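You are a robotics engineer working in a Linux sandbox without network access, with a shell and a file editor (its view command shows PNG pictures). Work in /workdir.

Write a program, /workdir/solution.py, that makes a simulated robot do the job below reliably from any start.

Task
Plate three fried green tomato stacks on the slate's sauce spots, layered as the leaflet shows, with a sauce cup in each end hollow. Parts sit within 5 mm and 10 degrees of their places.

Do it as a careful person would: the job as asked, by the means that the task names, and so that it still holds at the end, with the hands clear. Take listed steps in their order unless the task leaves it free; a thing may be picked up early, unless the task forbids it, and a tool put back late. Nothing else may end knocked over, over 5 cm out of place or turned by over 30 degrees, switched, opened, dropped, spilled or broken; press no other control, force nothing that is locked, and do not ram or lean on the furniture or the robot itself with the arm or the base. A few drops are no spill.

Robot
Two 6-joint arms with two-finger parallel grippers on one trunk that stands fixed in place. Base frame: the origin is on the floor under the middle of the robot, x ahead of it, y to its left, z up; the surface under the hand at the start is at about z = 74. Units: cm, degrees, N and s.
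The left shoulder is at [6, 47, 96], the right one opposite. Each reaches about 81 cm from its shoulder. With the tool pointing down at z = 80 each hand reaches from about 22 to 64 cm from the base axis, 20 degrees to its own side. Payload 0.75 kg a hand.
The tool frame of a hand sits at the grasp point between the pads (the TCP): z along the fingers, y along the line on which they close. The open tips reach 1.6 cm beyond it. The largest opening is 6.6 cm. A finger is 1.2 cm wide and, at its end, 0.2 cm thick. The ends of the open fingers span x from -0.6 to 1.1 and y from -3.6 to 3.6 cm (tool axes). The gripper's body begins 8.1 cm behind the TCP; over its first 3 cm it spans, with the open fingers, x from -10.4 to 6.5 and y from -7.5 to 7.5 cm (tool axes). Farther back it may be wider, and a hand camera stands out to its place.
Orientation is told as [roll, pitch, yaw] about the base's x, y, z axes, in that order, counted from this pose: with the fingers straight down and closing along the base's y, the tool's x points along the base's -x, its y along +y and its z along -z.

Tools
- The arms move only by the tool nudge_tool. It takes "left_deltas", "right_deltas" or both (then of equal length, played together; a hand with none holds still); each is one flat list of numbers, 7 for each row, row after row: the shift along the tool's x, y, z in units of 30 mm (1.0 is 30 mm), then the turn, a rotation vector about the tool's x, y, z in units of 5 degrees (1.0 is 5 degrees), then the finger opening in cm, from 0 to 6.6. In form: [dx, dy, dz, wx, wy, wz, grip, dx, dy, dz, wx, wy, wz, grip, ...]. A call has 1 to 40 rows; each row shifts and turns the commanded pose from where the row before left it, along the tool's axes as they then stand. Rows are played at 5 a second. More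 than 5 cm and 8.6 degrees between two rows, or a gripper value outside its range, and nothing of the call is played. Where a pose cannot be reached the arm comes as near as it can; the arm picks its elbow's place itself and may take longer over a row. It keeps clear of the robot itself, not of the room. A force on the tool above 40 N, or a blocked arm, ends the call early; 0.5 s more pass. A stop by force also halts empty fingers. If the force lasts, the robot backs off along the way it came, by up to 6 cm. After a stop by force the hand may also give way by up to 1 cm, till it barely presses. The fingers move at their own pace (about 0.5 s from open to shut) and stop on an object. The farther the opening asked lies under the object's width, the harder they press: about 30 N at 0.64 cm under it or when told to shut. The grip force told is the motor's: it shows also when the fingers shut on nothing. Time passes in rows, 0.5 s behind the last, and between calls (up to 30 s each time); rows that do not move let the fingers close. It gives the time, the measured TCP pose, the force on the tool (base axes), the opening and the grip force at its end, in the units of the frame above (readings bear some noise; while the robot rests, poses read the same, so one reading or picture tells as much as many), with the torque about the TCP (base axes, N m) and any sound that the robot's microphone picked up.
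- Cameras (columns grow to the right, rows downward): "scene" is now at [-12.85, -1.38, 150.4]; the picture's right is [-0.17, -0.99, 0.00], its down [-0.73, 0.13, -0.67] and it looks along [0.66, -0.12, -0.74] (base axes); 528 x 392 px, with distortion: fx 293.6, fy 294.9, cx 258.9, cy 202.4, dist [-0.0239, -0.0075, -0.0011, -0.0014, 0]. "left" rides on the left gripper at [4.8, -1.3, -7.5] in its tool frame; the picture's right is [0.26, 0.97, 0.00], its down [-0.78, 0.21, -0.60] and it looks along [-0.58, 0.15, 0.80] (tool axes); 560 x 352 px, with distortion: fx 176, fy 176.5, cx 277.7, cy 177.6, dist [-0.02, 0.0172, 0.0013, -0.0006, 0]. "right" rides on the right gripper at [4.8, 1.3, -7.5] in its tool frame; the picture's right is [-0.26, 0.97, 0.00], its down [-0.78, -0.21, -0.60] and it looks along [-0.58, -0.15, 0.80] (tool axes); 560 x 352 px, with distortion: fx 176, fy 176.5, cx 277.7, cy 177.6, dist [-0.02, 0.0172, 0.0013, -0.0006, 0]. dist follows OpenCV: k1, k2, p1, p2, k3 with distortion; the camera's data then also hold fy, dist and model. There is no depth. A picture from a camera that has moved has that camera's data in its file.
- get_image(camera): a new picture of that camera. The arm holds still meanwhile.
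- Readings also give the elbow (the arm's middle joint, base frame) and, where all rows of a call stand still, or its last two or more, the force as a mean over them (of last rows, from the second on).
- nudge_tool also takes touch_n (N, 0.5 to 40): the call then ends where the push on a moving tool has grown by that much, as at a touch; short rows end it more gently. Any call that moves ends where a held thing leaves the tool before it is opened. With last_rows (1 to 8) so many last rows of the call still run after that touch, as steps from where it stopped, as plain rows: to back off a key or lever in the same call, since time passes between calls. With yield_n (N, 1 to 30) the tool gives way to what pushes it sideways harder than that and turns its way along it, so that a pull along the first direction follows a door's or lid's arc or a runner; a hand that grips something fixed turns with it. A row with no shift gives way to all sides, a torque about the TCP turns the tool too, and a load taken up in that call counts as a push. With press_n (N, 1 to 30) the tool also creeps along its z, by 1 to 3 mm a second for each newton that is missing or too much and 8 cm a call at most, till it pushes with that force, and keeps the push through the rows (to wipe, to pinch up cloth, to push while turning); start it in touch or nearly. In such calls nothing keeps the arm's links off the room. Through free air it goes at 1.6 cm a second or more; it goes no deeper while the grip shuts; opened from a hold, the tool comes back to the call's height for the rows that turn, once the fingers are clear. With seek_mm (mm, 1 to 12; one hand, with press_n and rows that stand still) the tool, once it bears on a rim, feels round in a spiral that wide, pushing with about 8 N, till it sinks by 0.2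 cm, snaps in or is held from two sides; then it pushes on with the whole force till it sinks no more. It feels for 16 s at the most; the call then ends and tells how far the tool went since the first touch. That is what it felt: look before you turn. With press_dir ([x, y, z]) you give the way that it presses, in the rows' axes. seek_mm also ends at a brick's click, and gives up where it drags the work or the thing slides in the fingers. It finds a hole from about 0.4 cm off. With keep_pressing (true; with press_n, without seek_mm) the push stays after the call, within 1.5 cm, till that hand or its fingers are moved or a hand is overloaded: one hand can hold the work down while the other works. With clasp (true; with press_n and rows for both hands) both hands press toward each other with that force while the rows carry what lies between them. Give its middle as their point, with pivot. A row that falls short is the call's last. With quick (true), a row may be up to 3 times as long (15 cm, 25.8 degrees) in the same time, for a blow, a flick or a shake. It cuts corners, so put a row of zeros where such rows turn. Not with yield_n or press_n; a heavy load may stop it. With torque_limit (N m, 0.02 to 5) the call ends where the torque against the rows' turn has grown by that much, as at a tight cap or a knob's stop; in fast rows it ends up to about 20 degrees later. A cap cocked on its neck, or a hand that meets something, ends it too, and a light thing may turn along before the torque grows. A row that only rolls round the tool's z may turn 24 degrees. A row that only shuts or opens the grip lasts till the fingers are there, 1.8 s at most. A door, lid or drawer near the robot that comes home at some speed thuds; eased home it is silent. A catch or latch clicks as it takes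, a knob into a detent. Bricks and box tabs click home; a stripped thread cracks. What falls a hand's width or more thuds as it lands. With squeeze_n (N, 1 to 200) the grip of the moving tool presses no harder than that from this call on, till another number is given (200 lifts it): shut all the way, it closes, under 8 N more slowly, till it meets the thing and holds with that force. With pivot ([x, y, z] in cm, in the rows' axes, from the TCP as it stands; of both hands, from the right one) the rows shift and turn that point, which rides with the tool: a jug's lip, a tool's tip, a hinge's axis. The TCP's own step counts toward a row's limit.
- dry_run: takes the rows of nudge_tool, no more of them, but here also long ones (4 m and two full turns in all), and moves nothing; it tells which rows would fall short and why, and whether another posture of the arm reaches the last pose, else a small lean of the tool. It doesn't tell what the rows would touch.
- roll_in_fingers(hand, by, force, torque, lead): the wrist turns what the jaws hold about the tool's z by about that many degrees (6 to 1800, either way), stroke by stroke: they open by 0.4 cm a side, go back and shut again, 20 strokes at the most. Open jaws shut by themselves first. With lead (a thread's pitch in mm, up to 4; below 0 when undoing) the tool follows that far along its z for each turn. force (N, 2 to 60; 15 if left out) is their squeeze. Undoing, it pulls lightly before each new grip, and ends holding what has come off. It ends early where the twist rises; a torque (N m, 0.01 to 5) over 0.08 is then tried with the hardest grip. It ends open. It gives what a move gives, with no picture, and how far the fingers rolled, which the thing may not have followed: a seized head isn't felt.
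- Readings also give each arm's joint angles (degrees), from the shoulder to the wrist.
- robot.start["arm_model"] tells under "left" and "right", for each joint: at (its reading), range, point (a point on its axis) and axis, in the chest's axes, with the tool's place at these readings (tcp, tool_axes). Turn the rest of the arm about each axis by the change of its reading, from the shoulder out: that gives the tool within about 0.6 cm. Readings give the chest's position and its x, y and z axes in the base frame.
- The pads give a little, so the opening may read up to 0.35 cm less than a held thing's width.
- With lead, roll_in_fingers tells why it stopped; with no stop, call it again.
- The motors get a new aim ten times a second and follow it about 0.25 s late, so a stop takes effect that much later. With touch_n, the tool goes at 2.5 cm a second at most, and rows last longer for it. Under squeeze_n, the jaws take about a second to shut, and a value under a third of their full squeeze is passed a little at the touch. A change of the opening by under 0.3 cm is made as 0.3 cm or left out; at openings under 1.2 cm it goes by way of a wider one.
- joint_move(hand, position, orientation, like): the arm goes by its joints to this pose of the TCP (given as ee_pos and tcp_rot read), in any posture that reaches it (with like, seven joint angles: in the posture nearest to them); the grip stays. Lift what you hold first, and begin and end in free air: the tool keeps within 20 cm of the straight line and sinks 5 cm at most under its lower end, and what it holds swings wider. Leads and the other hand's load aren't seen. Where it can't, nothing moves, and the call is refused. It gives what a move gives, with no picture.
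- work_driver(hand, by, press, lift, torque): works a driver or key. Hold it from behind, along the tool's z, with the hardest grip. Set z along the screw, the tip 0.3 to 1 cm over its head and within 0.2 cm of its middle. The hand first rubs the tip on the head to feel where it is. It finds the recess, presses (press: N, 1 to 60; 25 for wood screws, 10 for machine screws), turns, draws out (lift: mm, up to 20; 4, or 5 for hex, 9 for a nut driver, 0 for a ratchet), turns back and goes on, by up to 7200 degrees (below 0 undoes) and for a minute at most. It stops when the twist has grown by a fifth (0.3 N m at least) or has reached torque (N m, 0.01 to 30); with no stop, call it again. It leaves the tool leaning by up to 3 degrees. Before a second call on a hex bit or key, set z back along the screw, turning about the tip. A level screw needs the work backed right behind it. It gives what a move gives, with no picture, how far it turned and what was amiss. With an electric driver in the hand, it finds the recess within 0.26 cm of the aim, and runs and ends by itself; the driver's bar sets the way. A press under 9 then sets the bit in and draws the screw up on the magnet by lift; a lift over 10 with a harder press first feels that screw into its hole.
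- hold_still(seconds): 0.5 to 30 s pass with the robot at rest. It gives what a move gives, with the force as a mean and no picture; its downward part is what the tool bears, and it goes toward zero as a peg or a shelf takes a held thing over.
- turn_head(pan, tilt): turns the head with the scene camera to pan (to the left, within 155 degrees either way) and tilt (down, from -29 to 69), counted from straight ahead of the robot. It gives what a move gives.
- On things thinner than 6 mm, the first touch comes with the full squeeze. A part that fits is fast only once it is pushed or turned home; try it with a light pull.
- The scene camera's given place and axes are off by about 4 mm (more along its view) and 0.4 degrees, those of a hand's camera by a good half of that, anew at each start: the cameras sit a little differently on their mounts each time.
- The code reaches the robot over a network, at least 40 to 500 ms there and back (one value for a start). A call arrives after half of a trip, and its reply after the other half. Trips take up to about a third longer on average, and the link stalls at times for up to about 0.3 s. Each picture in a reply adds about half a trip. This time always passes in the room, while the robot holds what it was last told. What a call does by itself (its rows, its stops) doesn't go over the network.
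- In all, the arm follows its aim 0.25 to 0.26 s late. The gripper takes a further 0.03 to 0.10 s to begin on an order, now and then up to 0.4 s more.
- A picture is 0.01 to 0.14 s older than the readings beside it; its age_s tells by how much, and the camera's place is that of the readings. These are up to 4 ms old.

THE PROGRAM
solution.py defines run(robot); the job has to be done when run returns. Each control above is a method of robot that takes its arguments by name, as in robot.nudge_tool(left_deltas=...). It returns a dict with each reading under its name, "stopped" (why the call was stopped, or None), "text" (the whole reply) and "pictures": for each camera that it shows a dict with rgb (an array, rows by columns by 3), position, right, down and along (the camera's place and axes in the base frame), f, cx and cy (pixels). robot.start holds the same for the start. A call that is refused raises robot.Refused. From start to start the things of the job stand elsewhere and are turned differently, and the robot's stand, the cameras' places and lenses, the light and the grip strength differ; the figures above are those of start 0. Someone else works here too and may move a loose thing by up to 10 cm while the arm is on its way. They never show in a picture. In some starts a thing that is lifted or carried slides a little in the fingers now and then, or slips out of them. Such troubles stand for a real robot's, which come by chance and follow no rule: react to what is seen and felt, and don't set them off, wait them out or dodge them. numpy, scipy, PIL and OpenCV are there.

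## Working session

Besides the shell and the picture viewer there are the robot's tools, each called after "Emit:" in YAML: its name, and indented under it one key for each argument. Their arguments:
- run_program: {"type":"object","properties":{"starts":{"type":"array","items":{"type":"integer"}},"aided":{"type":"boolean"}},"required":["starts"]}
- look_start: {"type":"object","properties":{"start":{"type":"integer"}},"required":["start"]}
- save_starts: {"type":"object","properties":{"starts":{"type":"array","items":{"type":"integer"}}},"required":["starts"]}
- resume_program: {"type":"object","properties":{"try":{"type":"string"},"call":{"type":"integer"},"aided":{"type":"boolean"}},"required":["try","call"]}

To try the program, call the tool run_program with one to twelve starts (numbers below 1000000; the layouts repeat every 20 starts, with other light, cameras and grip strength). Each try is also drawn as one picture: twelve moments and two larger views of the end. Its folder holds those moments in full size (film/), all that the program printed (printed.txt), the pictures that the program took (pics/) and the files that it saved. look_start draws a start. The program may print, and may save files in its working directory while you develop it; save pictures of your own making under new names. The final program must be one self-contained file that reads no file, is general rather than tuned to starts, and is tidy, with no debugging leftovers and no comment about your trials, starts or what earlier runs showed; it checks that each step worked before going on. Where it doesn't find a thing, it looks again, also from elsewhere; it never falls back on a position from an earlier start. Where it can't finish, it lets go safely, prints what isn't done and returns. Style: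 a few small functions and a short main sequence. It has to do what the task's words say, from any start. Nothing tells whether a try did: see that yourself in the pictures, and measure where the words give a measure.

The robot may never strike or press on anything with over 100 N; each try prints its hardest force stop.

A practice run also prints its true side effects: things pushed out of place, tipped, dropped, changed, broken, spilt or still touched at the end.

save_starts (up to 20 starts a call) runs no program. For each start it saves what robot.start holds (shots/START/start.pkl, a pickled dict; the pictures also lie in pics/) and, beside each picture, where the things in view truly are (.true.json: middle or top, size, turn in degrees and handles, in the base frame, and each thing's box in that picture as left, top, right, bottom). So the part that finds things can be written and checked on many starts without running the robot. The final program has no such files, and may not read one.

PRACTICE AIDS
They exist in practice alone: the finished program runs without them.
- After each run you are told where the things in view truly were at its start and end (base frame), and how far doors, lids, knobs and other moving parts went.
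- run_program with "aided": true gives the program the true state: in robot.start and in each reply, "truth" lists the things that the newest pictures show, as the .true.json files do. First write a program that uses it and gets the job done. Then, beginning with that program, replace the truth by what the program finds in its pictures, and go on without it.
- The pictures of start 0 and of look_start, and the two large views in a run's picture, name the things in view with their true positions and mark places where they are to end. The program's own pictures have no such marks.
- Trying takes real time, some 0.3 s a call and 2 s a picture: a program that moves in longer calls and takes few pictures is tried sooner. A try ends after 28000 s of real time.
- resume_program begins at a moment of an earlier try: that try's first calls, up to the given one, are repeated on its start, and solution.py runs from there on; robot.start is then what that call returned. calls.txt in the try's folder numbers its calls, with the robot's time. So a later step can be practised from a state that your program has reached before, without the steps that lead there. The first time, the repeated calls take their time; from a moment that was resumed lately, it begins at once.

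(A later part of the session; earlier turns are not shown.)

```bash
cd /workdir; ls; cat mk.sh; wc -l src/*; cat src/a_base.py src/b_view.py
```

```text
S.pkl
__pycache__
a1.py
a2.py
ana.py
b1.py
c1.py
c2.py
c3.py
common.py
dl.py
e1.py
e2.py
e3.py
ed.py
exp_base.py
fing.pkl
fing.py
fing2.py
fing3.py
fing4.py
h1.py
h2.py
h3.py
h4.py
hc.py
hd.py
heads.pkl
hs.py
j1.py
kin.py
lagfit.py
lay.py
lib.py
mk.sh
ov.py
p1.py
p2.py
pics
q1.py
r1.py
r2.py
r3.py
rec.py
rect.py
rep.py
routes.pkl
runs
s1.py
s2.py
s3.py
sheet.py
shots
shp.py
sl.py
solution.py
src
st.pkl
start0
t1.py
t2.py
t3.py
t4.py
tr.py
v
vis.py
#!/bin/sh
cd /workdir; cat src/[a-y]_*.py > solution.py; [ "$1" = final ] || cat src/z_dev.py >> solution.py; python3 -m py_compile solution.py && wc -l solution.py
  144 src/a_base.py
  197 src/b_view.py
  225 src/c_table.py
  171 src/d_arm.py
  118 src/e_plan.py
  299 src/f_work.py
  111 src/z_dev.py
 1265 total
"""Plate three fried green tomato stacks and two sauce cups on the slate.

The head camera maps the table; the hand cameras guide each grip and each placing by fitting the
known outlines of the parts and of the slate. Lengths are in cm, in the robot's base frame.
"""
from collections import namedtuple
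from copy import copy
from itertools import product
from operator import itemgetter

import cv2
import numpy as np
from scipy import ndimage
from scipy.optimize import linear_sum_assignment
from scipy.spatial import cKDTree
from scipy.spatial.transform import Rotation

ORIGIN, UP = np.zeros(3), np.array([0.0, 0.0, 1.0])
TABLE = 74.0
SHOULDERS = {"left": np.array([6, 47.0, 96]), "right": np.array([6, -47.0, 96])}

# ---------------------------------------------------------------- the things of the job

# foot: radius at the base. tips: how far over the base the fingertips grip. squeeze: N.
Kind = namedtuple("Kind", "name radius height foot tips squeeze colour")
FRIED = Kind("fried tomato", 2.77, 1.36, 2.71, 0.3, 2.5, "fried")
MOZZARELLA = Kind("mozzarella", 2.46, 1.1, 2.45, 0.25, 2.5, "white")
HAM = Kind("ham", 2.56, 1.1, 2.48, 0.25, 2.5, "ham")
TOMATO = Kind("red tomato", 2.67, 1.1, 2.59, 0.25, 2.5, "red")
PIMENTO = Kind("pimento cheese", 2.46, 1.08, 2.35, 0.25, 2.5, "orange")
PICKLE = Kind("pickle", 1.55, 1.0, 1.49, 0.22, 2.5, "pickle")
CHERRY = Kind("cherry tomato half", 1.45, 1.74, 1.45, 0.2, 2.5, "yellow")
PINK_CUP = Kind("pink sauce cup", 2.82, 3.3, 2.42, 1.4, 5, "pink")
WHITE_CUP = Kind("white sauce cup", 2.82, 3.3, 2.42, 1.4, 5, "white")
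CUPS = (PINK_CUP, WHITE_CUP)

# The leaflet's steps. Places are counted along the slate from its herb end: 0 and 4 are the
# hollows, 1 to 3 the sauce spots.
RECIPE = [
    {1: FRIED, 2: FRIED, 3: FRIED},
    {1: MOZZARELLA, 2: HAM, 3: MOZZARELLA},
    {1: TOMATO, 2: PIMENTO, 3: TOMATO},
    {1: FRIED, 2: FRIED, 3: FRIED},
    {1: PICKLE, 2: CHERRY, 3: PICKLE},
    {0: PINK_CUP, 4: WHITE_CUP},
]

# The slate, in its own frame: x along it, away from the herbs, z up from the table.
SLATE_HALF = np.array([22.0, 6.8])
SLATE_TOP = 1.5
PLACES = np.array([[-17.8, 0, 1.15], [-9.5, 0, 1.56], [0, 0, 1.56], [9.5, 0, 1.56], [17.8, 0, 1.15]])
HOLLOW_RADIUS = 2.6
HERBS = np.array([-16.5, -5.0, SLATE_TOP])
TRAY_FLOOR, TRAY_RIM = 0.37, 1.5

# Colours as logarithms of red/green, blue/green and green, each less that of the table's wood.
TINTS = {
    "wood": (0, 0, 0), "blue": (-0.58, 0.68, -0.23), "teal": (-0.69, 0.45, 0.26),
    "slate": (-0.29, 0.49, -0.62), "spot": (0.03, 0.1, 0.24), "herb": (-0.77, -0.11, -0.04),
    "fried": (0.03, -0.27, 0.01), "white": (-0.29, 0.42, 0.52), "ham": (0.13, 0.44, 0.08),
    "red": (0.8, 0.16, -0.7), "orange": (0.24, -0.25, 0.04), "pickle": (-0.36, -0.21, 0.25),
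    "yellow": (-0.08, -0.55, 0.28), "pink": (0.09, 0.22, 0.12),
}
SHADE = 0.78  # A part under a hand gets this share of the light that the table round it gets.
GLOSSY = ("red", "orange", "pickle", "yellow")


class Setback(Exception):
    """A step did not work out; the job goes on from a fresh look at the table."""


# ---------------------------------------------------------------- geometry

class Pose(namedtuple("Pose", "p R")):
    """A position and a rotation matrix."""

    def __matmul__(self, other):
        return Pose(self.apply(other.p), self.R @ other.R)

    def apply(self, points):
        return points @ self.R.T + self.p

    def inverse(self):
        return Pose(-self.p @ self.R, self.R.T)

    def shifted(self, by):
        return Pose(self.p + by, self.R)


def norm(v):
    return np.linalg.norm(v, axis=-1)


def unit(v):
    return v / (norm(v)[..., None] + 1e-12)


def turn(vector):
    return Rotation.from_rotvec(vector).as_matrix()


def turn_vector(R):
    return Rotation.from_matrix(R).as_rotvec()


def about(axis, degrees):
    return turn(np.eye(3)[axis] * np.radians(degrees))


def swing(start, end):
    """The least rotation that takes one direction to another."""
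    cross = np.cross(start, end)
    return turn(unit(cross) * np.arctan2(norm(cross), start @ end))


def upright(base, yaw=0):
    return Pose(np.array(base, float), about(2, yaw))


def turned(pose, pivot, vector):
    """A pose turned about a point, both given in its own frame."""
    return pose @ Pose(pivot, turn(vector)) @ upright(-pivot)


def tilt_of(pose):
    return np.degrees(np.arccos(min(pose.R[2, 2], 1)))


def mismatch(goal, pose, point):
    """The shift of a point and the turn that take a pose to the goal."""
    return np.r_[goal.apply(point) - pose.apply(point), turn_vector(goal.R @ pose.R.T)]


def circle(count):
    angle = np.linspace(0, 2 * np.pi, count, endpoint=False)
    return np.c_[np.cos(angle), np.sin(angle), np.zeros(count)]


def lattice(spans, step):
    """All points of a grid that reaches so far to either side along each axis."""
    ticks = [np.arange(-round(span / step), round(span / step) + 1) * step for span in spans]
    return np.stack(np.meshgrid(*ticks), -1).reshape(-1, len(spans))


# ---------------------------------------------------------------- outlines in pictures

def sample(image, pixels):
    flat = pixels.reshape(-1, 2).astype(np.float32)
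    padded = np.resize(flat, (len(flat) // 1024 + 1, 1024, 2))
    values = cv2.remap(image, padded, None, cv2.INTER_LINEAR, borderMode=cv2.BORDER_REPLICATE)
    return values.reshape(-1, *image.shape[2:])[:len(flat)].reshape(pixels.shape[:-1] + image.shape[2:])


def camera_pose(picture):
    axes = np.array([picture["right"], picture["down"], picture["along"]], float).T
    return Pose(np.array(picture["position"], float), Rotation.from_matrix(axes).as_matrix())


class View:
    """A picture, the pose of its camera, and a mask of the pixels that may be used."""

    def __init__(self, picture, camera):
        self.picture, self.camera, self.wood = picture, camera, None
        self.rgb = np.asarray(picture["rgb"], np.float32)
        self.lab = cv2.cvtColor(self.rgb / 255, cv2.COLOR_RGB2Lab)
        self.clear = np.pad(np.ones(np.array(self.rgb.shape[:2]) - 8, np.float32), 4)
        self.slopes = {}

    def within(self, frame):
        """The same view, for points that are given in another frame."""
        view = copy(self)
        view.camera = frame.inverse() @ self.camera
        return view

    def project(self, points):
        lens, local = self.picture, self.camera.inverse().apply(points)
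        x, y = np.moveaxis(local[..., :2] / np.maximum(local[..., 2:], 0.1), -1, 0)
        k1, k2, p1, p2, k3 = lens["dist"]
        r = np.minimum(x * x + y * y, 4)
        radial = 1 + r * (k1 + r * (k2 + r * k3))
        return np.stack([lens["cx"] + lens["f"] * (x * radial + 2 * p1 * x * y + p2 * (r + 2 * x * x)),
                         lens["cy"] + lens["fy"] * (y * radial + p1 * (r + 2 * y * y) + 2 * p2 * x * y)], -1)

    def cover(self, points):
        """Take the convex body with these corners out of the usable pixels."""
        hull = cv2.convexHull(np.int32(np.clip(self.project(points), -3000, 3000).round()))
        cv2.fillConvexPoly(self.clear, hull, 0)
        cv2.polylines(self.clear, [hull], True, 0, 7)

    def normals(self, points, tangents):
        pixels = self.project(points)
        along = unit(self.project(points + 0.01 * tangents) - pixels)
        return pixels, along[:, ::-1] * [1, -1]

    def slope(self, pixels, normals, blur):
        """The change of colour per pixel along the normals."""
        if blur not in self.slopes:
            soft = cv2.GaussianBlur(self.lab, (0, 0), blur)
            self.slopes[blur] = [cv2.Sobel(soft, cv2.CV_32F, x, 1 - x, ksize=1) / 2 for x in (1, 0)]
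        across, down = self.slopes[blur]
        return sample(across, pixels) * normals[..., :1] + sample(down, pixels) * normals[..., 1:]

    def contrast(self, points, tangents, shifts, blur):
        """For each shift, how well the shifted outline lies on edges of the picture (0 to 1)."""
        normals = self.normals(points, tangents)[1]
        pixels = self.project(points + shifts[:, None])
        edge, clear = norm(self.slope(pixels, normals, blur)) * blur, sample(self.clear, pixels)
        least = 0.8 * clear.sum(1).max() + 1
        return (edge / (edge + 3) * clear).sum(1) / np.maximum(clear.sum(1), least)

    def edges(self, points, tangents, reach):
        """For each point: pixels to the edge beside it, its strength, pixels per cm of a shift."""
        pixels, normals = self.normals(points, tangents)
        steps = np.arange(-reach - 0.5, reach + 0.6, 0.5)
        rays, side = pixels[:, None] + normals[:, None] * steps[:, None], normals[:, None, ::-1] * [1, -1]
        edge = norm(sum(self.slope(rays + k * side, normals[:, None], 0.8) for k in range(-2, 3)) / 5)
        peaks = edge[:, 1:-1] * (edge[:, 1:-1] >= edge[:, 2:]) * (edge[:, 1:-1] > edge[:, :-2])
        best = (peaks * np.exp(-0.5 * (steps[1:-1] / reach) ** 2)).argmax(1) + 1
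        before, top, after = (edge[np.arange(len(best)), best + k] for k in (-1, 0, 1))
        found = peaks.max(1) > 0
        miss = steps[best] + found * 0.25 * (before - after) / np.minimum(before - 2 * top + after, -1e-6)
        usable = found * (sample(self.clear, pixels + normals * miss[:, None]) > 0.99)
        gain = [((self.project(points + 1e-3 * e) - pixels) * normals).sum(1) / 1e-3 for e in np.eye(3)]
        return miss, usable * np.clip((top - 0.7) / 4, 0, 1), np.stack(gain, 1)


def search(view, shape, pose, shifts, blur, count=1):
    """The few best of these shifts of a shape along its own axes, each with its score."""
    view, best = view.within(pose), []
    points, tangents, weights = shape(view.camera.p)
    scores = view.contrast(points[weights > 0.5], tangents[weights > 0.5], shifts, blur)
    while len(best) < count and scores.max() >= 0:
        best.append((scores.max(), shifts[scores.argmax()]))
        scores[norm(shifts - best[-1][1]) < 0.4] = -1
    return best


def fit(view, shape, guess, pivot, spread, reaches, start=(0, 0, 0, 0, 0, 0)):
    """Shift and turn a shape about a pivot till its outline lies on the picture's edges.

    spread tells how far the guess may be off along its own axes: three shifts, three turns in degrees.
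    Returns the pose and the share of the visible outline that the picture bears out.
    """
    view, change = view.within(guess), np.array(start, float)
    stiffness = 1 / np.r_[spread[:3], np.radians(spread[3:])] ** 2
    for reach in reaches:
        pose = turned(upright(change[:3]), pivot, change[3:])
        points, tangents, weights = shape(pose.inverse().apply(view.camera.p))
        points = pose.apply(points)
        miss, strength, gain = view.edges(points, tangents @ pose.R.T, reach)
        trust = 0.4 * weights * strength / (1 + (miss / (0.35 * reach)) ** 2)
        J = np.c_[gain, np.cross(points - pivot - change[:3], gain)]
        change += np.linalg.solve(J.T * trust @ J + np.diag(stiffness), J.T @ (trust * miss) - stiffness * change)
    visible = weights * sample(view.clear, view.project(points))
    support = visible @ (np.minimum(3 * strength, 1) * (abs(miss) < 1.2)) / max(visible.sum(), 15)
    return turned(guess @ upright(change[:3]), pivot, change[3:]), support


def part_shape(kind, squash=1.0):
    """A round part's outline as seen from an eye: points, tangents and weights in its own frame.

    Fingers squash a soft part along its y.
    """
    out, stretch = circle(48), np.array([1, squash, 1])
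    tangents = unit(np.cross(UP, out) * stretch)

    def outline(eye):
        rounding = kind.radius if kind is CHERRY else 0
        rim = out * (kind.radius - rounding) + UP * (kind.height - rounding)
        sight, foot = eye / stretch - rim, out * kind.foot + 0.05 * UP
        facing = (sight * out).sum(1) / sight[:, 2]
        if rounding:
            dome = rim + rounding * unit(out - UP * facing[:, None])
            return np.where(facing[:, None] > 0, foot, dome) * stretch, tangents, np.ones(len(out))
        low = (facing > 0.15 + (kind.radius - kind.foot) / kind.height) & (kind not in CUPS)
        flesh = slice(0, len(out) * (kind is PICKLE), 2)
        points = np.vstack([rim, foot[low], rim[flesh] * [0.78, 0.78, 1]])
        return points * stretch, np.vstack([tangents, tangents[low], tangents[flesh]]), np.ones(len(points))
    return outline


def part_corners(kind):
    ring = circle(24) * (kind.radius + 0.1)
    return np.vstack([ring, ring + UP * kind.height])


def slate_shape(tops):
    """The slate's sides, hollows and sauce spots, less what piles of these heights hide."""
    out, angle = circle(60), np.linspace(0, 2 * np.pi, 60, endpoint=False)
    spot = out * (3.71 + 0.143 * np.cos(4 * angle) - 0.072 * np.cos(10 * angle))[:, None]
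    spot_tangents = unit(np.roll(spot, -1, 0) - np.roll(spot, 1, 0))

    def outline(eye):
        lines = [(spot + PLACES[k], spot_tangents, 1) for k in (1, 2, 3)]
        lines += [(out[::2] * HOLLOW_RADIUS + [PLACES[k, 0], 0, SLATE_TOP], np.cross(UP, out[::2]), 0.3) for k in (0, 4)]
        for axis, sign in product((0, 1), (1, -1)):
            along, across = np.eye(3)[axis], np.eye(3)[1 - axis] * sign
            steps = np.arange(0.6 - SLATE_HALF[axis], SLATE_HALF[axis] - 0.5, 0.8)[:, None]
            side, tangents = steps * along + across * SLATE_HALF[1 - axis], np.tile(along, (len(steps), 1))
            faces_eye = eye @ across > SLATE_HALF[1 - axis] + 2
            lines += [(side + UP * SLATE_TOP, tangents, 0.2 if faces_eye else 1), (side, tangents, 1.0 * faces_eye)]
        points, tangents = (np.vstack([line[k] for line in lines]) for k in (0, 1))
        weights = np.concatenate([np.full(len(line[0]), float(line[2])) for line in lines])
        sight = (eye - points)[:, :2] / (eye - points)[:, 2:]
        for place, top in zip(PLACES, tops):
            if top > place[2]:
                gap = (place - points)[:, :2]
                rise = np.clip((gap * sight).sum(1) / (sight * sight).sum(1), 0, top + 0.2 - points[:, 2])
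                weights[norm(gap - rise[:, None] * sight) < 3.15] = 0
        weights[norm((points - HERBS) / [5.5, 2.2, 9]) < 1] *= 0.3
        return points, tangents, weights
    return outline


# Edges of the finger at +y as (x, distance outward from the opening, z) in the tool frame,
# each with the number of points taken on it.
FINGER_EDGES = [((0.90, 0.41, 1.22), (1.64, 1.91, -2.36), 14), ((0.67, 0.01, 1.63), (0.22, 0.0, 1.60), 4),
                ((-0.41, 0.07, 0.85), (-2.19, 0.56, -4.14), 16), ((1.50, 0.78, -5.55), (0.42, 0.76, -5.57), 6)]
FINGER_CORNERS = np.array([[-0.05, 0, 1.6], [0.9, 0, 1.6], [0.8, 0.2, 1.7], [1.75, 2.15, -2.9], [2.6, 0.6, -5.2],
                           [2.6, 2.6, -5.2], [-2.6, 0.6, -5.3], [-2.6, 2.6, -5.3], [2.0, 0.7, -5.8]])


def both_fingers(points, opening):
    return [(points + [0, opening / 2, 0]) * [1, side, 1] for side in (1, -1)]


def finger_shape(opening):
    line = np.vstack([np.linspace(*edge) for edge in FINGER_EDGES])
    way = np.vstack([np.tile(np.subtract(end, start), (count, 1)) for start, end, count in FINGER_EDGES])
    points, tangents = np.vstack(both_fingers(line, opening)), unit(np.vstack(both_fingers(way, 0)))
    return lambda eye: (points, tangents, np.ones(len(points)))


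def fit_mount(picture, mount, opening):
    """The hand camera's true pose in the tool frame, from where it sees the fingers."""
    view, shape, tool = View(picture, mount), finger_shape(opening), upright(ORIGIN)
    shift = search(view, shape, tool, lattice((0.8, 0.8, 0.8), 0.08), 1.5)[0][1]
    tool, support = fit(view, shape, tool, mount.p, (0.3, 0.3, 0.3, 0.2, 0.2, 0.2), (4, 3, 2, 2), np.r_[shift, 0, 0, 0])
    return tool.inverse() @ mount, support
```

```bash
cd /workdir; cat src/c_table.py src/d_arm.py
```

```text
# ---------------------------------------------------------------- the map of the table

CELL = 0.4
PART_LEVEL = TABLE + 1.1
GRID = np.stack(np.meshgrid(np.arange(20, 76, CELL), np.arange(-78, 76, CELL), [0.0], indexing="ij"), -1)[:, :, 0]
Part = namedtuple("Part", "kind pose")


def cell_of(point):
    index = np.round((point[..., :2] - GRID[0, 0, :2]) / CELL).astype(int)
    return tuple(np.moveaxis(np.clip(index, 0, np.array(GRID.shape[:2]) - 1), -1, 0))


def from_above(view, image, z):
    return sample(image, view.project(GRID + z * UP))


def tint(rgb):
    red, green, blue = np.moveaxis(np.log(rgb + 1), -1, 0)
    return np.stack([red - green, blue - green, green], -1)


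def wood_colour(rgb):
    """The colour of the table's wood, which most of these pixels show."""
    rgb = rgb[(rgb[..., 0] > rgb[..., 1]) & (rgb[..., 1] > 1.1 * rgb[..., 2])]
    wood = np.median(rgb, 0)
    for _ in range(3):
        wood = np.median(rgb[norm((tint(rgb) - tint(wood)) * [1, 1, 0.4]) < 0.15], 0)
    return wood


def colour_gaps(rgb, wood):
    """For each colour of TINTS, how far each pixel is from it, allowing for sheen and overexposure."""
    colours = {name: wood * np.exp(level + np.array([red, 0, blue])) for name, (red, blue, level) in TINTS.items()}
    seen, gaps = tint(rgb), {}
    for name, sheen in [*product(TINTS, [0]), *product(GLOSSY, [0.2])]:
        colour = colours[name] + sheen * (colours["white"] - colours[name])
        glare = max(colour.max() - 240, 0) / 380
        expected = tint(np.minimum(colour + glare * np.maximum(255 - colour, 0), 250))
        width = np.array([0.07, 0.09, 0.22]) * (2.2 if name == "red" else 1)
        gaps[name] = np.minimum(np.log1p((((seen - expected) / width) ** 2).sum(-1) / 8), gaps.get(name, np.inf))
    return gaps


def colour_shares(rgb, wood):
    """For each colour of TINTS, how well each pixel matches it, compared with its best match (0 to 1)."""
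    gaps = colour_gaps(rgb, wood)
    best = np.min(list(gaps.values()), 0).clip(max=1.7)
    return {name: np.float32(np.exp(5.5 * (best - gap))) for name, gap in gaps.items()}


def ring_scores(lab, radii):
    """For each radius, how clearly a round outline surrounds each cell of the map."""
    slope = np.stack(np.gradient(cv2.GaussianBlur(lab, (0, 0), 0.5), axis=(0, 1)), -1)
    scores = dict.fromkeys(radii, 0)
    for x, y, _ in circle(24)[:12]:
        across, along = (norm(slope[..., 0] * a + slope[..., 1] * b) for a, b in ((x, y), (-y, x)))
        edge = np.float32((across - along) / (across + 1)).clip(-0.3)
        for radius, side in product(radii, (1, -1)):
            shift = np.c_[np.eye(2), side * radius / CELL * np.array([y, x])]
            scores[radius] += cv2.warpAffine(edge, shift, edge.shape[::-1]) / 24
    return scores


def slate_gap(points):
    """How far points in the slate's frame lie beyond its outline."""
    return (abs(points[..., :2]) - SLATE_HALF).max(-1)


def slate_scores(dark, yaw):
    """For each cell, how much darker the map is within a slate that lies there than round it."""
    gap = slate_gap(CELL * (np.moveaxis(np.indices((125, 125, 1)), 0, -1)[:, :, 0] - [62, 62, 0]) @ about(2, yaw))
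    inside, around = gap < -0.3, (gap > 0.4) & (gap < 1.4)
    return cv2.filter2D(dark, -1, np.float32(inside / inside.sum() - around / around.sum()), borderType=cv2.BORDER_REPLICATE)


def filled(corners):
    return cv2.fillConvexPoly(np.zeros(GRID.shape[:2], np.uint8), np.int32(np.round(corners)), 1) > 0


def distance_from(points):
    """For each cell of the map, how far the nearest of these points is."""
    elsewhere = np.ones(GRID.shape[:2], bool)
    elsewhere[cell_of(np.array(points))] = False
    return CELL * ndimage.distance_transform_edt(elsewhere)


def big_patches(mask, area):
    labels, count = ndimage.label(mask)
    return [labels == k for k in range(1, count + 1) if (labels == k).sum() * CELL ** 2 > area]


class Table:
    """What lies where: the slate and its piles, the loose parts, and the height of all the rest."""

    def __init__(self, robot):
        self.robot = robot
        self.slate = None
        self.piles = [[] for _ in PLACES]
        self.loose = []
        self.last_seen = {}
        self.relays = []
        self.lost = None
        self.failed_grips = []
        self.empty_spots = []

    def tops(self):
        return PLACES[:, 2] + [sum(kind.height for kind in pile) for pile in self.piles]

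    def seat(self, place):
        """Where the next part's base belongs at a place of the slate."""
        return self.slate.apply(np.r_[PLACES[place, :2], self.tops()[place]])

    def steps_left(self):
        """For each step of the leaflet, the places and kinds that are still to be done."""
        return [[(place, kind) for place, kind in step.items()
                 if len(self.piles[place]) <= sum(place in earlier for earlier in RECIPE[:layer])]
                for layer, step in enumerate(RECIPE)]

    def missing(self):
        return sum(self.steps_left(), [])

    def look(self):
        picture = self.robot.get_image(camera="scene")["pictures"]["scene"]
        view = View(picture, camera_pose(picture))
        top = from_above(view, view.rgb, TABLE)
        wood = wood_colour(top[15:100, 50:-50])
        shares = colour_shares(view.rgb, wood)
        self.find_slate(view, shares)
        self.map_floors(view, shares)
        self.map_surroundings(tint(top) - tint(wood))
        self.find_parts(view, wood)

    def find_slate(self, view, shares):
        dark = from_above(view, shares["slate"], TABLE + 1)
        scores = np.array([slate_scores(dark, yaw) for yaw in range(0, 180, 4)])
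        herbs_near = ndimage.maximum_filter(cv2.blur(from_above(view, shares["herb"], TABLE + 2), (5, 5)), round(42 / CELL))
        step, row, column = np.unravel_index(np.argmax(scores + 0.3 * herbs_near), scores.shape)
        slate = upright(GRID[row, column] + TABLE * UP, 4 * step)
        herbs = [sample(shares["herb"], view.project(slate.apply(HERBS * [end, end, 1] + lattice((4, 1, 0), 0.5)))).mean()
                 for end in (1, -1)]
        slate = slate @ upright(ORIGIN, 180 * np.argmax(herbs))
        slate, support = fit(view, slate_shape(self.tops()), slate, ORIGIN, (1, 1, 1e-3, 1e-3, 1e-3, 3), (5, 4, 3, 2, 2))
        if scores.max() < 0.3 or support < 0.4:
            raise Setback("the slate is not in sight")
        if self.slate is None or norm(slate.apply(PLACES) - self.slate.apply(PLACES)).max() > 0.6:
            self.slate = slate

    def map_floors(self, view, shares):
        """The height of the table, the trays and the slate, without and with the trays' rims."""
        self.floor, rims = np.full(GRID.shape[:2], TABLE), np.zeros(GRID.shape[:2], bool)
        for colour in ("blue", "teal"):
            mask = from_above(view, shares[colour], TABLE + 1) > 0.7
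            for patch in big_patches(ndimage.binary_closing(mask), 100):
                tray = filled(cv2.boxPoints(cv2.minAreaRect(np.float32(np.argwhere(patch)[:, ::-1]))))
                self.floor[tray] = TABLE + TRAY_FLOOR
                rims |= tray & ~ndimage.binary_erosion(tray, iterations=2)
                for kind in {kind for _, kind in self.missing() if (kind in (FRIED, *CUPS)) == (colour == "blue")}:
                    self.last_seen.setdefault(kind, GRID[tray])
        self.floor[slate_gap(self.slate.inverse().apply(GRID)) < 0] = TABLE + SLATE_TOP
        self.relief = np.where(rims, TABLE + TRAY_RIM, self.floor)

    def map_surroundings(self, tints):
        """Mark the bare wood and the table's front edge; give heights to the leaning leaflet and other things."""
        self.bare = (tints[..., 0] - tints[..., 1] > -0.36) & (tints[..., 2] > -0.6) & (self.floor == TABLE)
        other = ~self.bare & ~ndimage.binary_dilation(self.floor > TABLE, iterations=3)
        behind = (GRID[..., 0] > self.slate.p[0] + 16) & (abs(GRID[..., 1] - self.slate.p[1]) < 15)
        for patch in big_patches(ndimage.binary_opening(other, iterations=3), 60):
            if (patch & behind).any():
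                patch = filled(cv2.convexHull(np.int32(np.argwhere(patch)[:, ::-1])))
                self.relief[patch] = TABLE + 3 * CELL * np.cumsum(patch, 0)[patch]
            else:
                self.relief[patch] = TABLE + 1.5
            self.bare &= ~patch
        self.inset = CELL * np.cumsum(self.bare | (self.floor > TABLE), 0)

    def part_scores(self, view, wood, kinds):
        """For each kind, how well its outline and its colour fit at each cell of the map."""
        for place, top in zip(PLACES, self.tops()):
            if top > place[2]:
                view.cover(self.slate.apply(place + np.vstack([2.2 * circle(16) + z * UP for z in (0, top - place[2])])))
        free = (from_above(view, view.clear, PART_LEVEL) > 0.5) & (self.relief < TABLE + 2)
        free &= (distance_from(self.slate.apply(PLACES)) > 2.5) & (self.inset > 0)
        free &= np.any([norm((GRID - shoulder)[..., :2]) < 68 for shoulder in SHOULDERS.values()], 0)
        rings = ring_scores(from_above(view, view.lab, PART_LEVEL), {kind.radius for kind in kinds})
        gaps = colour_gaps(cv2.blur(from_above(view, view.rgb, PART_LEVEL), (3, 3)), wood)
        scores = {kind: free * (rings[kind.radius] - 0.2 * gaps[kind.colour]) for kind in kinds}
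        for kind, pose in self.empty_spots:
            if kind in kinds:
                scores[kind][norm((GRID - pose.p)[..., :2]) < 4] -= 0.3
        return scores

    def find_parts(self, view, wood):
        """Match the parts still to be placed with the round things in view, rather near where they last were."""
        wanted, self.loose = [kind for _, kind in self.missing()], []
        scores = self.part_scores(view, wood, set(wanted))
        best = np.max(list(scores.values()), 0)
        peaks = (best > 0.25) & (best == ndimage.maximum_filter(best, 11))
        fits = np.array([ndimage.maximum_filter(scores[kind], 5)[peaks] for kind in wanted])
        remote = np.array([distance_from(self.last_seen.get(kind, [self.slate.p]))[peaks] for kind in wanted])
        for row, column in zip(*linear_sum_assignment((fits > 0.25) * (0.3 + fits - 0.01 * remote.clip(max=25)), True)):
            if fits[row, column] > 0.25:
                kind, floor, point = wanted[row], self.floor[peaks][column], GRID[peaks][column] + PART_LEVEL * UP
                sight = point - view.camera.p
                base = point + (floor + 0.75 * kind.height - PART_LEVEL) * sight / sight[2] - 0.75 * kind.height * UP
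                shift = search(view, part_shape(kind), upright(base), lattice((0.8, 0.8, 0), 0.1), 0.8)[0][1]
                self.loose.append(Part(kind, upright(base + shift)))
        for kind in set(wanted):
            found = [part.pose.p for part in self.loose if part.kind is kind]
            if len(found) == wanted.count(kind):
                self.last_seen[kind] = found

    def heights(self, without=()):
        """The height of everything on the table but some of the loose parts."""
        heights = self.relief.copy()
        columns = [(part.pose.p, part.kind.radius, part.kind.height) for part in self.loose
                   if not any(part is other for other in without)]
        columns += [(self.seat(place) - layer * UP, kind.radius, 0) for place, pile in enumerate(self.piles)
                    for kind, layer in zip(pile[::-1], np.cumsum([0] + [kind.height for kind in pile[::-1]]))]
        for base, radius, height in columns:
            under = norm((GRID - base)[..., :2]) < radius
            heights[under] = np.maximum(heights[under], base[2] + height)
        return heights


# ---------------------------------------------------------------- the arms

UPPER_ARM, FOREARM, HAND = 30.594, 30.0, 19.97
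REACH, BODY_FRONT = 57.5, 26.0
FINGERS_DOWN = np.diag([-1.0, 1.0, -1.0])
FLANGE = np.array([[0, 0, 1.0], [0, 1, 0], [-1, 0, 0]])
WIDEST = 6.6
ERROR_SPREAD = np.array([1, 1, 1, 2, 2, 2, 0.5, 0.5, 0.2])


def between(start, end, step, degrees=7.5):
    """Even steps from one pose to another, the first left out."""
    spin = turn_vector(end.R @ start.R.T)
    count = int(max(norm(end.p - start.p) / step, np.degrees(norm(spin)) / degrees)) + 1
    return [Pose(start.p + t * (end.p - start.p), turn(t * spin) @ start.R) for t in np.arange(1, count + 1) / count]


class Arm:
    """One arm, steered joint by joint so that the joints' friction can be allowed for.

    The readings are off by errors of the joints' zeros and by a shift, which the hand camera finds.
    """

    def __init__(self, robot, name):
        self.robot, self.name, self.shoulder = robot, name, SHOULDERS[name]
        self.errors, self.doubt = np.zeros(9), np.diag(ERROR_SPREAD ** 2)
        self.friction = np.array([[0.17, 0.88, 0.4, 0.25, 0.4, 0.35], [-0.13, -0.35, -0.3, -0.25, -0.4, -0.35]])
        self.grip, self.load, self.command, self.mount, self.wood = WIDEST, None, None, None, None
        reading = self.note(robot.start)
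        self.told_mount = reading.inverse() @ camera_pose(robot.start["pictures"][name])

    def note(self, reply):
        R = Rotation.from_euler("xyz", reply[self.name + "_tcp_rot"], degrees=True).as_matrix()
        reading = Pose(np.array(reply[self.name + "_ee_pos"], float), R @ FINGERS_DOWN)
        self.angles = self.joints(reading)[0]
        self.opening, self.posture = reply[self.name + "_width"], reply[self.name + "_joint angles"]
        return reading

    def tool(self, angles):
        """The pose that is read at these joint angles."""
        upper = about(2, angles[0]) @ about(1, angles[1])
        fore = upper @ about(1, angles[2])
        hand = fore @ Rotation.from_euler("XYX", angles[3:], degrees=True).as_matrix()
        return Pose(self.shoulder + UPPER_ARM * upper[:, 0] + FOREARM * fore[:, 0] + HAND * hand[:, 0], hand @ FLANGE)

    def joints(self, reading):
        """The joint angles at which a pose is read, and the wrist's distance from the shoulder."""
        wrist = reading.p - HAND * reading.R[:, 2] - self.shoulder
        span = norm(wrist)
        bend = np.arccos(np.clip((span ** 2 - UPPER_ARM ** 2 - FOREARM ** 2) / (2 * UPPER_ARM * FOREARM), -1, 1))
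        waist = np.arctan2(wrist[1], wrist[0])
        lift = -np.arcsin(wrist[2] / span) - np.arctan2(FOREARM * np.sin(bend), UPPER_ARM + FOREARM * np.cos(bend))
        M = Rotation.from_euler("ZY", [waist, lift + bend]).as_matrix().T @ reading.R @ FLANGE.T
        return np.degrees([waist, lift, bend, np.arctan2(M[1, 0], -M[2, 0]), np.arccos(np.clip(M[0, 0], -1, 1)),
                           np.arctan2(M[0, 1], M[0, 2])]), span

    @property
    def pose(self):
        """The hand's true pose."""
        return self.tool(self.angles + self.errors[:6]).shifted(self.errors[6:])

    def solve(self, pose):
        return self.joints(pose.shifted(-self.errors[6:]))[0] - self.errors[:6]

    def jacobian(self, point):
        """How a point of the tool shifts and the tool turns with a degree of each joint."""
        angles = self.angles + self.errors[:6]
        return 10 * np.array([mismatch(self.tool(angles + 0.1 * e), self.tool(angles), point) for e in np.eye(6)]).T

    def correct(self, pose):
        """Bring the errors into line with a sighted pose of the hand (a Kalman step)."""
        self.doubt += np.diag(0.15 * ERROR_SPREAD) ** 2
        J = np.c_[self.jacobian(ORIGIN), np.eye(6, 3)]
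        gain = self.doubt @ J.T @ np.linalg.inv(J @ self.doubt @ J.T + np.diag([1e-5] * 3 + [1e-6] * 3))
        self.doubt -= gain @ J @ self.doubt
        for _ in range(2):
            self.errors += gain @ mismatch(pose, self.pose, ORIGIN)

    def strain(self, pose):
        """A cost for a pose: it grows toward full stretch, the robot's body and a straight or rolled wrist."""
        angles, span = self.joints(pose)
        room = min(REACH - span, pose.p[0] - BODY_FRONT - 2 * abs(pose.R[0, 1]) - 8 * max(pose.R[0, 2], 0))
        awkward = (angles[3] / 70) ** 2 + (angles[5] / 130) ** 4 + (max(35 - angles[4], 0) / 12) ** 2
        return awkward + max(1 - room, 0) ** 2 if room > -1.5 else np.inf

    def lag(self, angles):
        """Degrees by which each joint rests beyond its command, after turning back and after turning forward."""
        upper, fore = np.cos(np.radians([angles[1], angles[1] + angles[2]]))
        return self.friction + np.outer([1, 0.35], [0, 1.8 * upper + 0.75 * fore, 0.5 * fore, 0, 0, 0])

    def jump(self, pose):
        """Go to a pose by the joints, after which the commanded pose is known again."""
        target = self.solve(pose)
        command = target - np.choose(target > self.angles, self.lag(target))
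        aim, self.command = self.tool(command), None
        angles = Rotation.from_matrix(aim.R @ FINGERS_DOWN).as_euler("xyz", degrees=True)
        self.note(self.robot.joint_move(hand=self.name, position=aim.p.tolist(), orientation=angles.tolist(),
                                        like=list(self.posture)))
        self.command = command

    def play(self, commands, **options):
        """Run through these joint commands."""
        rows, at = [], self.tool(self.command)
        for command in commands:
            for pose in between(at, self.tool(command), 4.8, 8.4):
                step, at = at.inverse() @ pose, pose
                rows.append([*step.p / 3, *np.degrees(turn_vector(step.R)) / 5, self.grip])
        self.command = None
        for first in range(0, len(rows), 40):
            reply = self.robot.nudge_tool(**{self.name + "_deltas": np.ravel(rows[first:first + 40]).tolist()}, **options)
            self.note(reply)
            if reply["stopped"] or "out of reach" in reply["text"]:
                raise Setback(f"the {self.name} arm was stopped: {reply['stopped'] or 'out of reach'}")
        self.command = commands[-1]

    def drive(self, targets):
        """Take the joints through these angles, each command leading by the joint's lag.

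        The last command lies midway between the lags, where friction holds the joints still.
        """
        angles, commands = self.angles, [self.command]
        way, run_up = np.zeros(6, int), np.zeros(6)
        for target in targets:
            moving = abs(target - angles) > 0.05
            forward = np.where(moving, target > angles, way).astype(int)
            run_up = run_up * (forward == way) + moving * abs(target - angles)
            commands.append(np.where(moving, target - np.choose(forward, self.lag(target)), commands[-1]))
            way, angles = forward, np.where(moving, target, angles)
        self.play(commands[1:] + 3 * commands[-1:] + [angles - self.lag(angles).mean(0)])
        self.friction[way, range(6)] += 0.2 * (run_up > 0.5) * np.clip(self.angles - angles, -0.6, 0.6)

    def follow(self, poses):
        self.drive([self.solve(pose) for pose in poses])

    def go(self, pose, step=1.2):
        self.follow(between(self.pose, pose, step))

    def trim(self, goal, point, across, below, above, attempts=4):
        """Bring a point of the tool to where the goal pose has it, with the few joints that do it best."""
        weights = np.array([1, 1, 1, 3, 3, 1])
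        for _ in range(attempts):
            miss = weights * mismatch(goal, self.pose, point)
            if norm(miss[:2]) < across and -above < miss[2] < below:
                break
            J, options = weights[:, None] * self.jacobian(point), []
            for used in map(np.array, list(product((0, 1), repeat=6))[1:]):
                turns = np.linalg.lstsq(J * used, miss, rcond=None)[0] * used
                scatter = used * np.where(turns < 0, [0.2, 0.4, 0.25, 0.2, 0.2, 0.2], 0.2)
                options.append((norm(J @ turns - miss) ** 2 + norm(J[:3].T) ** 2 @ scatter ** 2, turns))
            self.drive([self.angles + min(options, key=lambda option: option[0])[1]])

    def set_grip(self, opening, **options):
        self.grip = float(min(opening, WIDEST))
        self.play(2 * [self.command], **options)

    def look(self):
        """A picture from the hand camera, placed by the hand's true pose, with the fingers masked."""
        picture = self.robot.get_image(camera=self.name)["pictures"][self.name]
        self.angles = self.joints(camera_pose(picture) @ self.told_mount.inverse())[0]
        if self.mount is None:
            mount, support = fit_mount(picture, self.told_mount, self.opening)
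            if support < 0.7:
                raise Setback(f"the {self.name} camera does not show its fingers clearly")
            self.mount = mount
        view = View(picture, self.pose @ self.mount)
        view.wood = self.wood
        for corners in both_fingers(np.vstack([FINGER_CORNERS, [[3, 9, -6], [-9, 9, -7]]]), self.opening):
            view.cover(self.pose.apply(corners))
        return view
```

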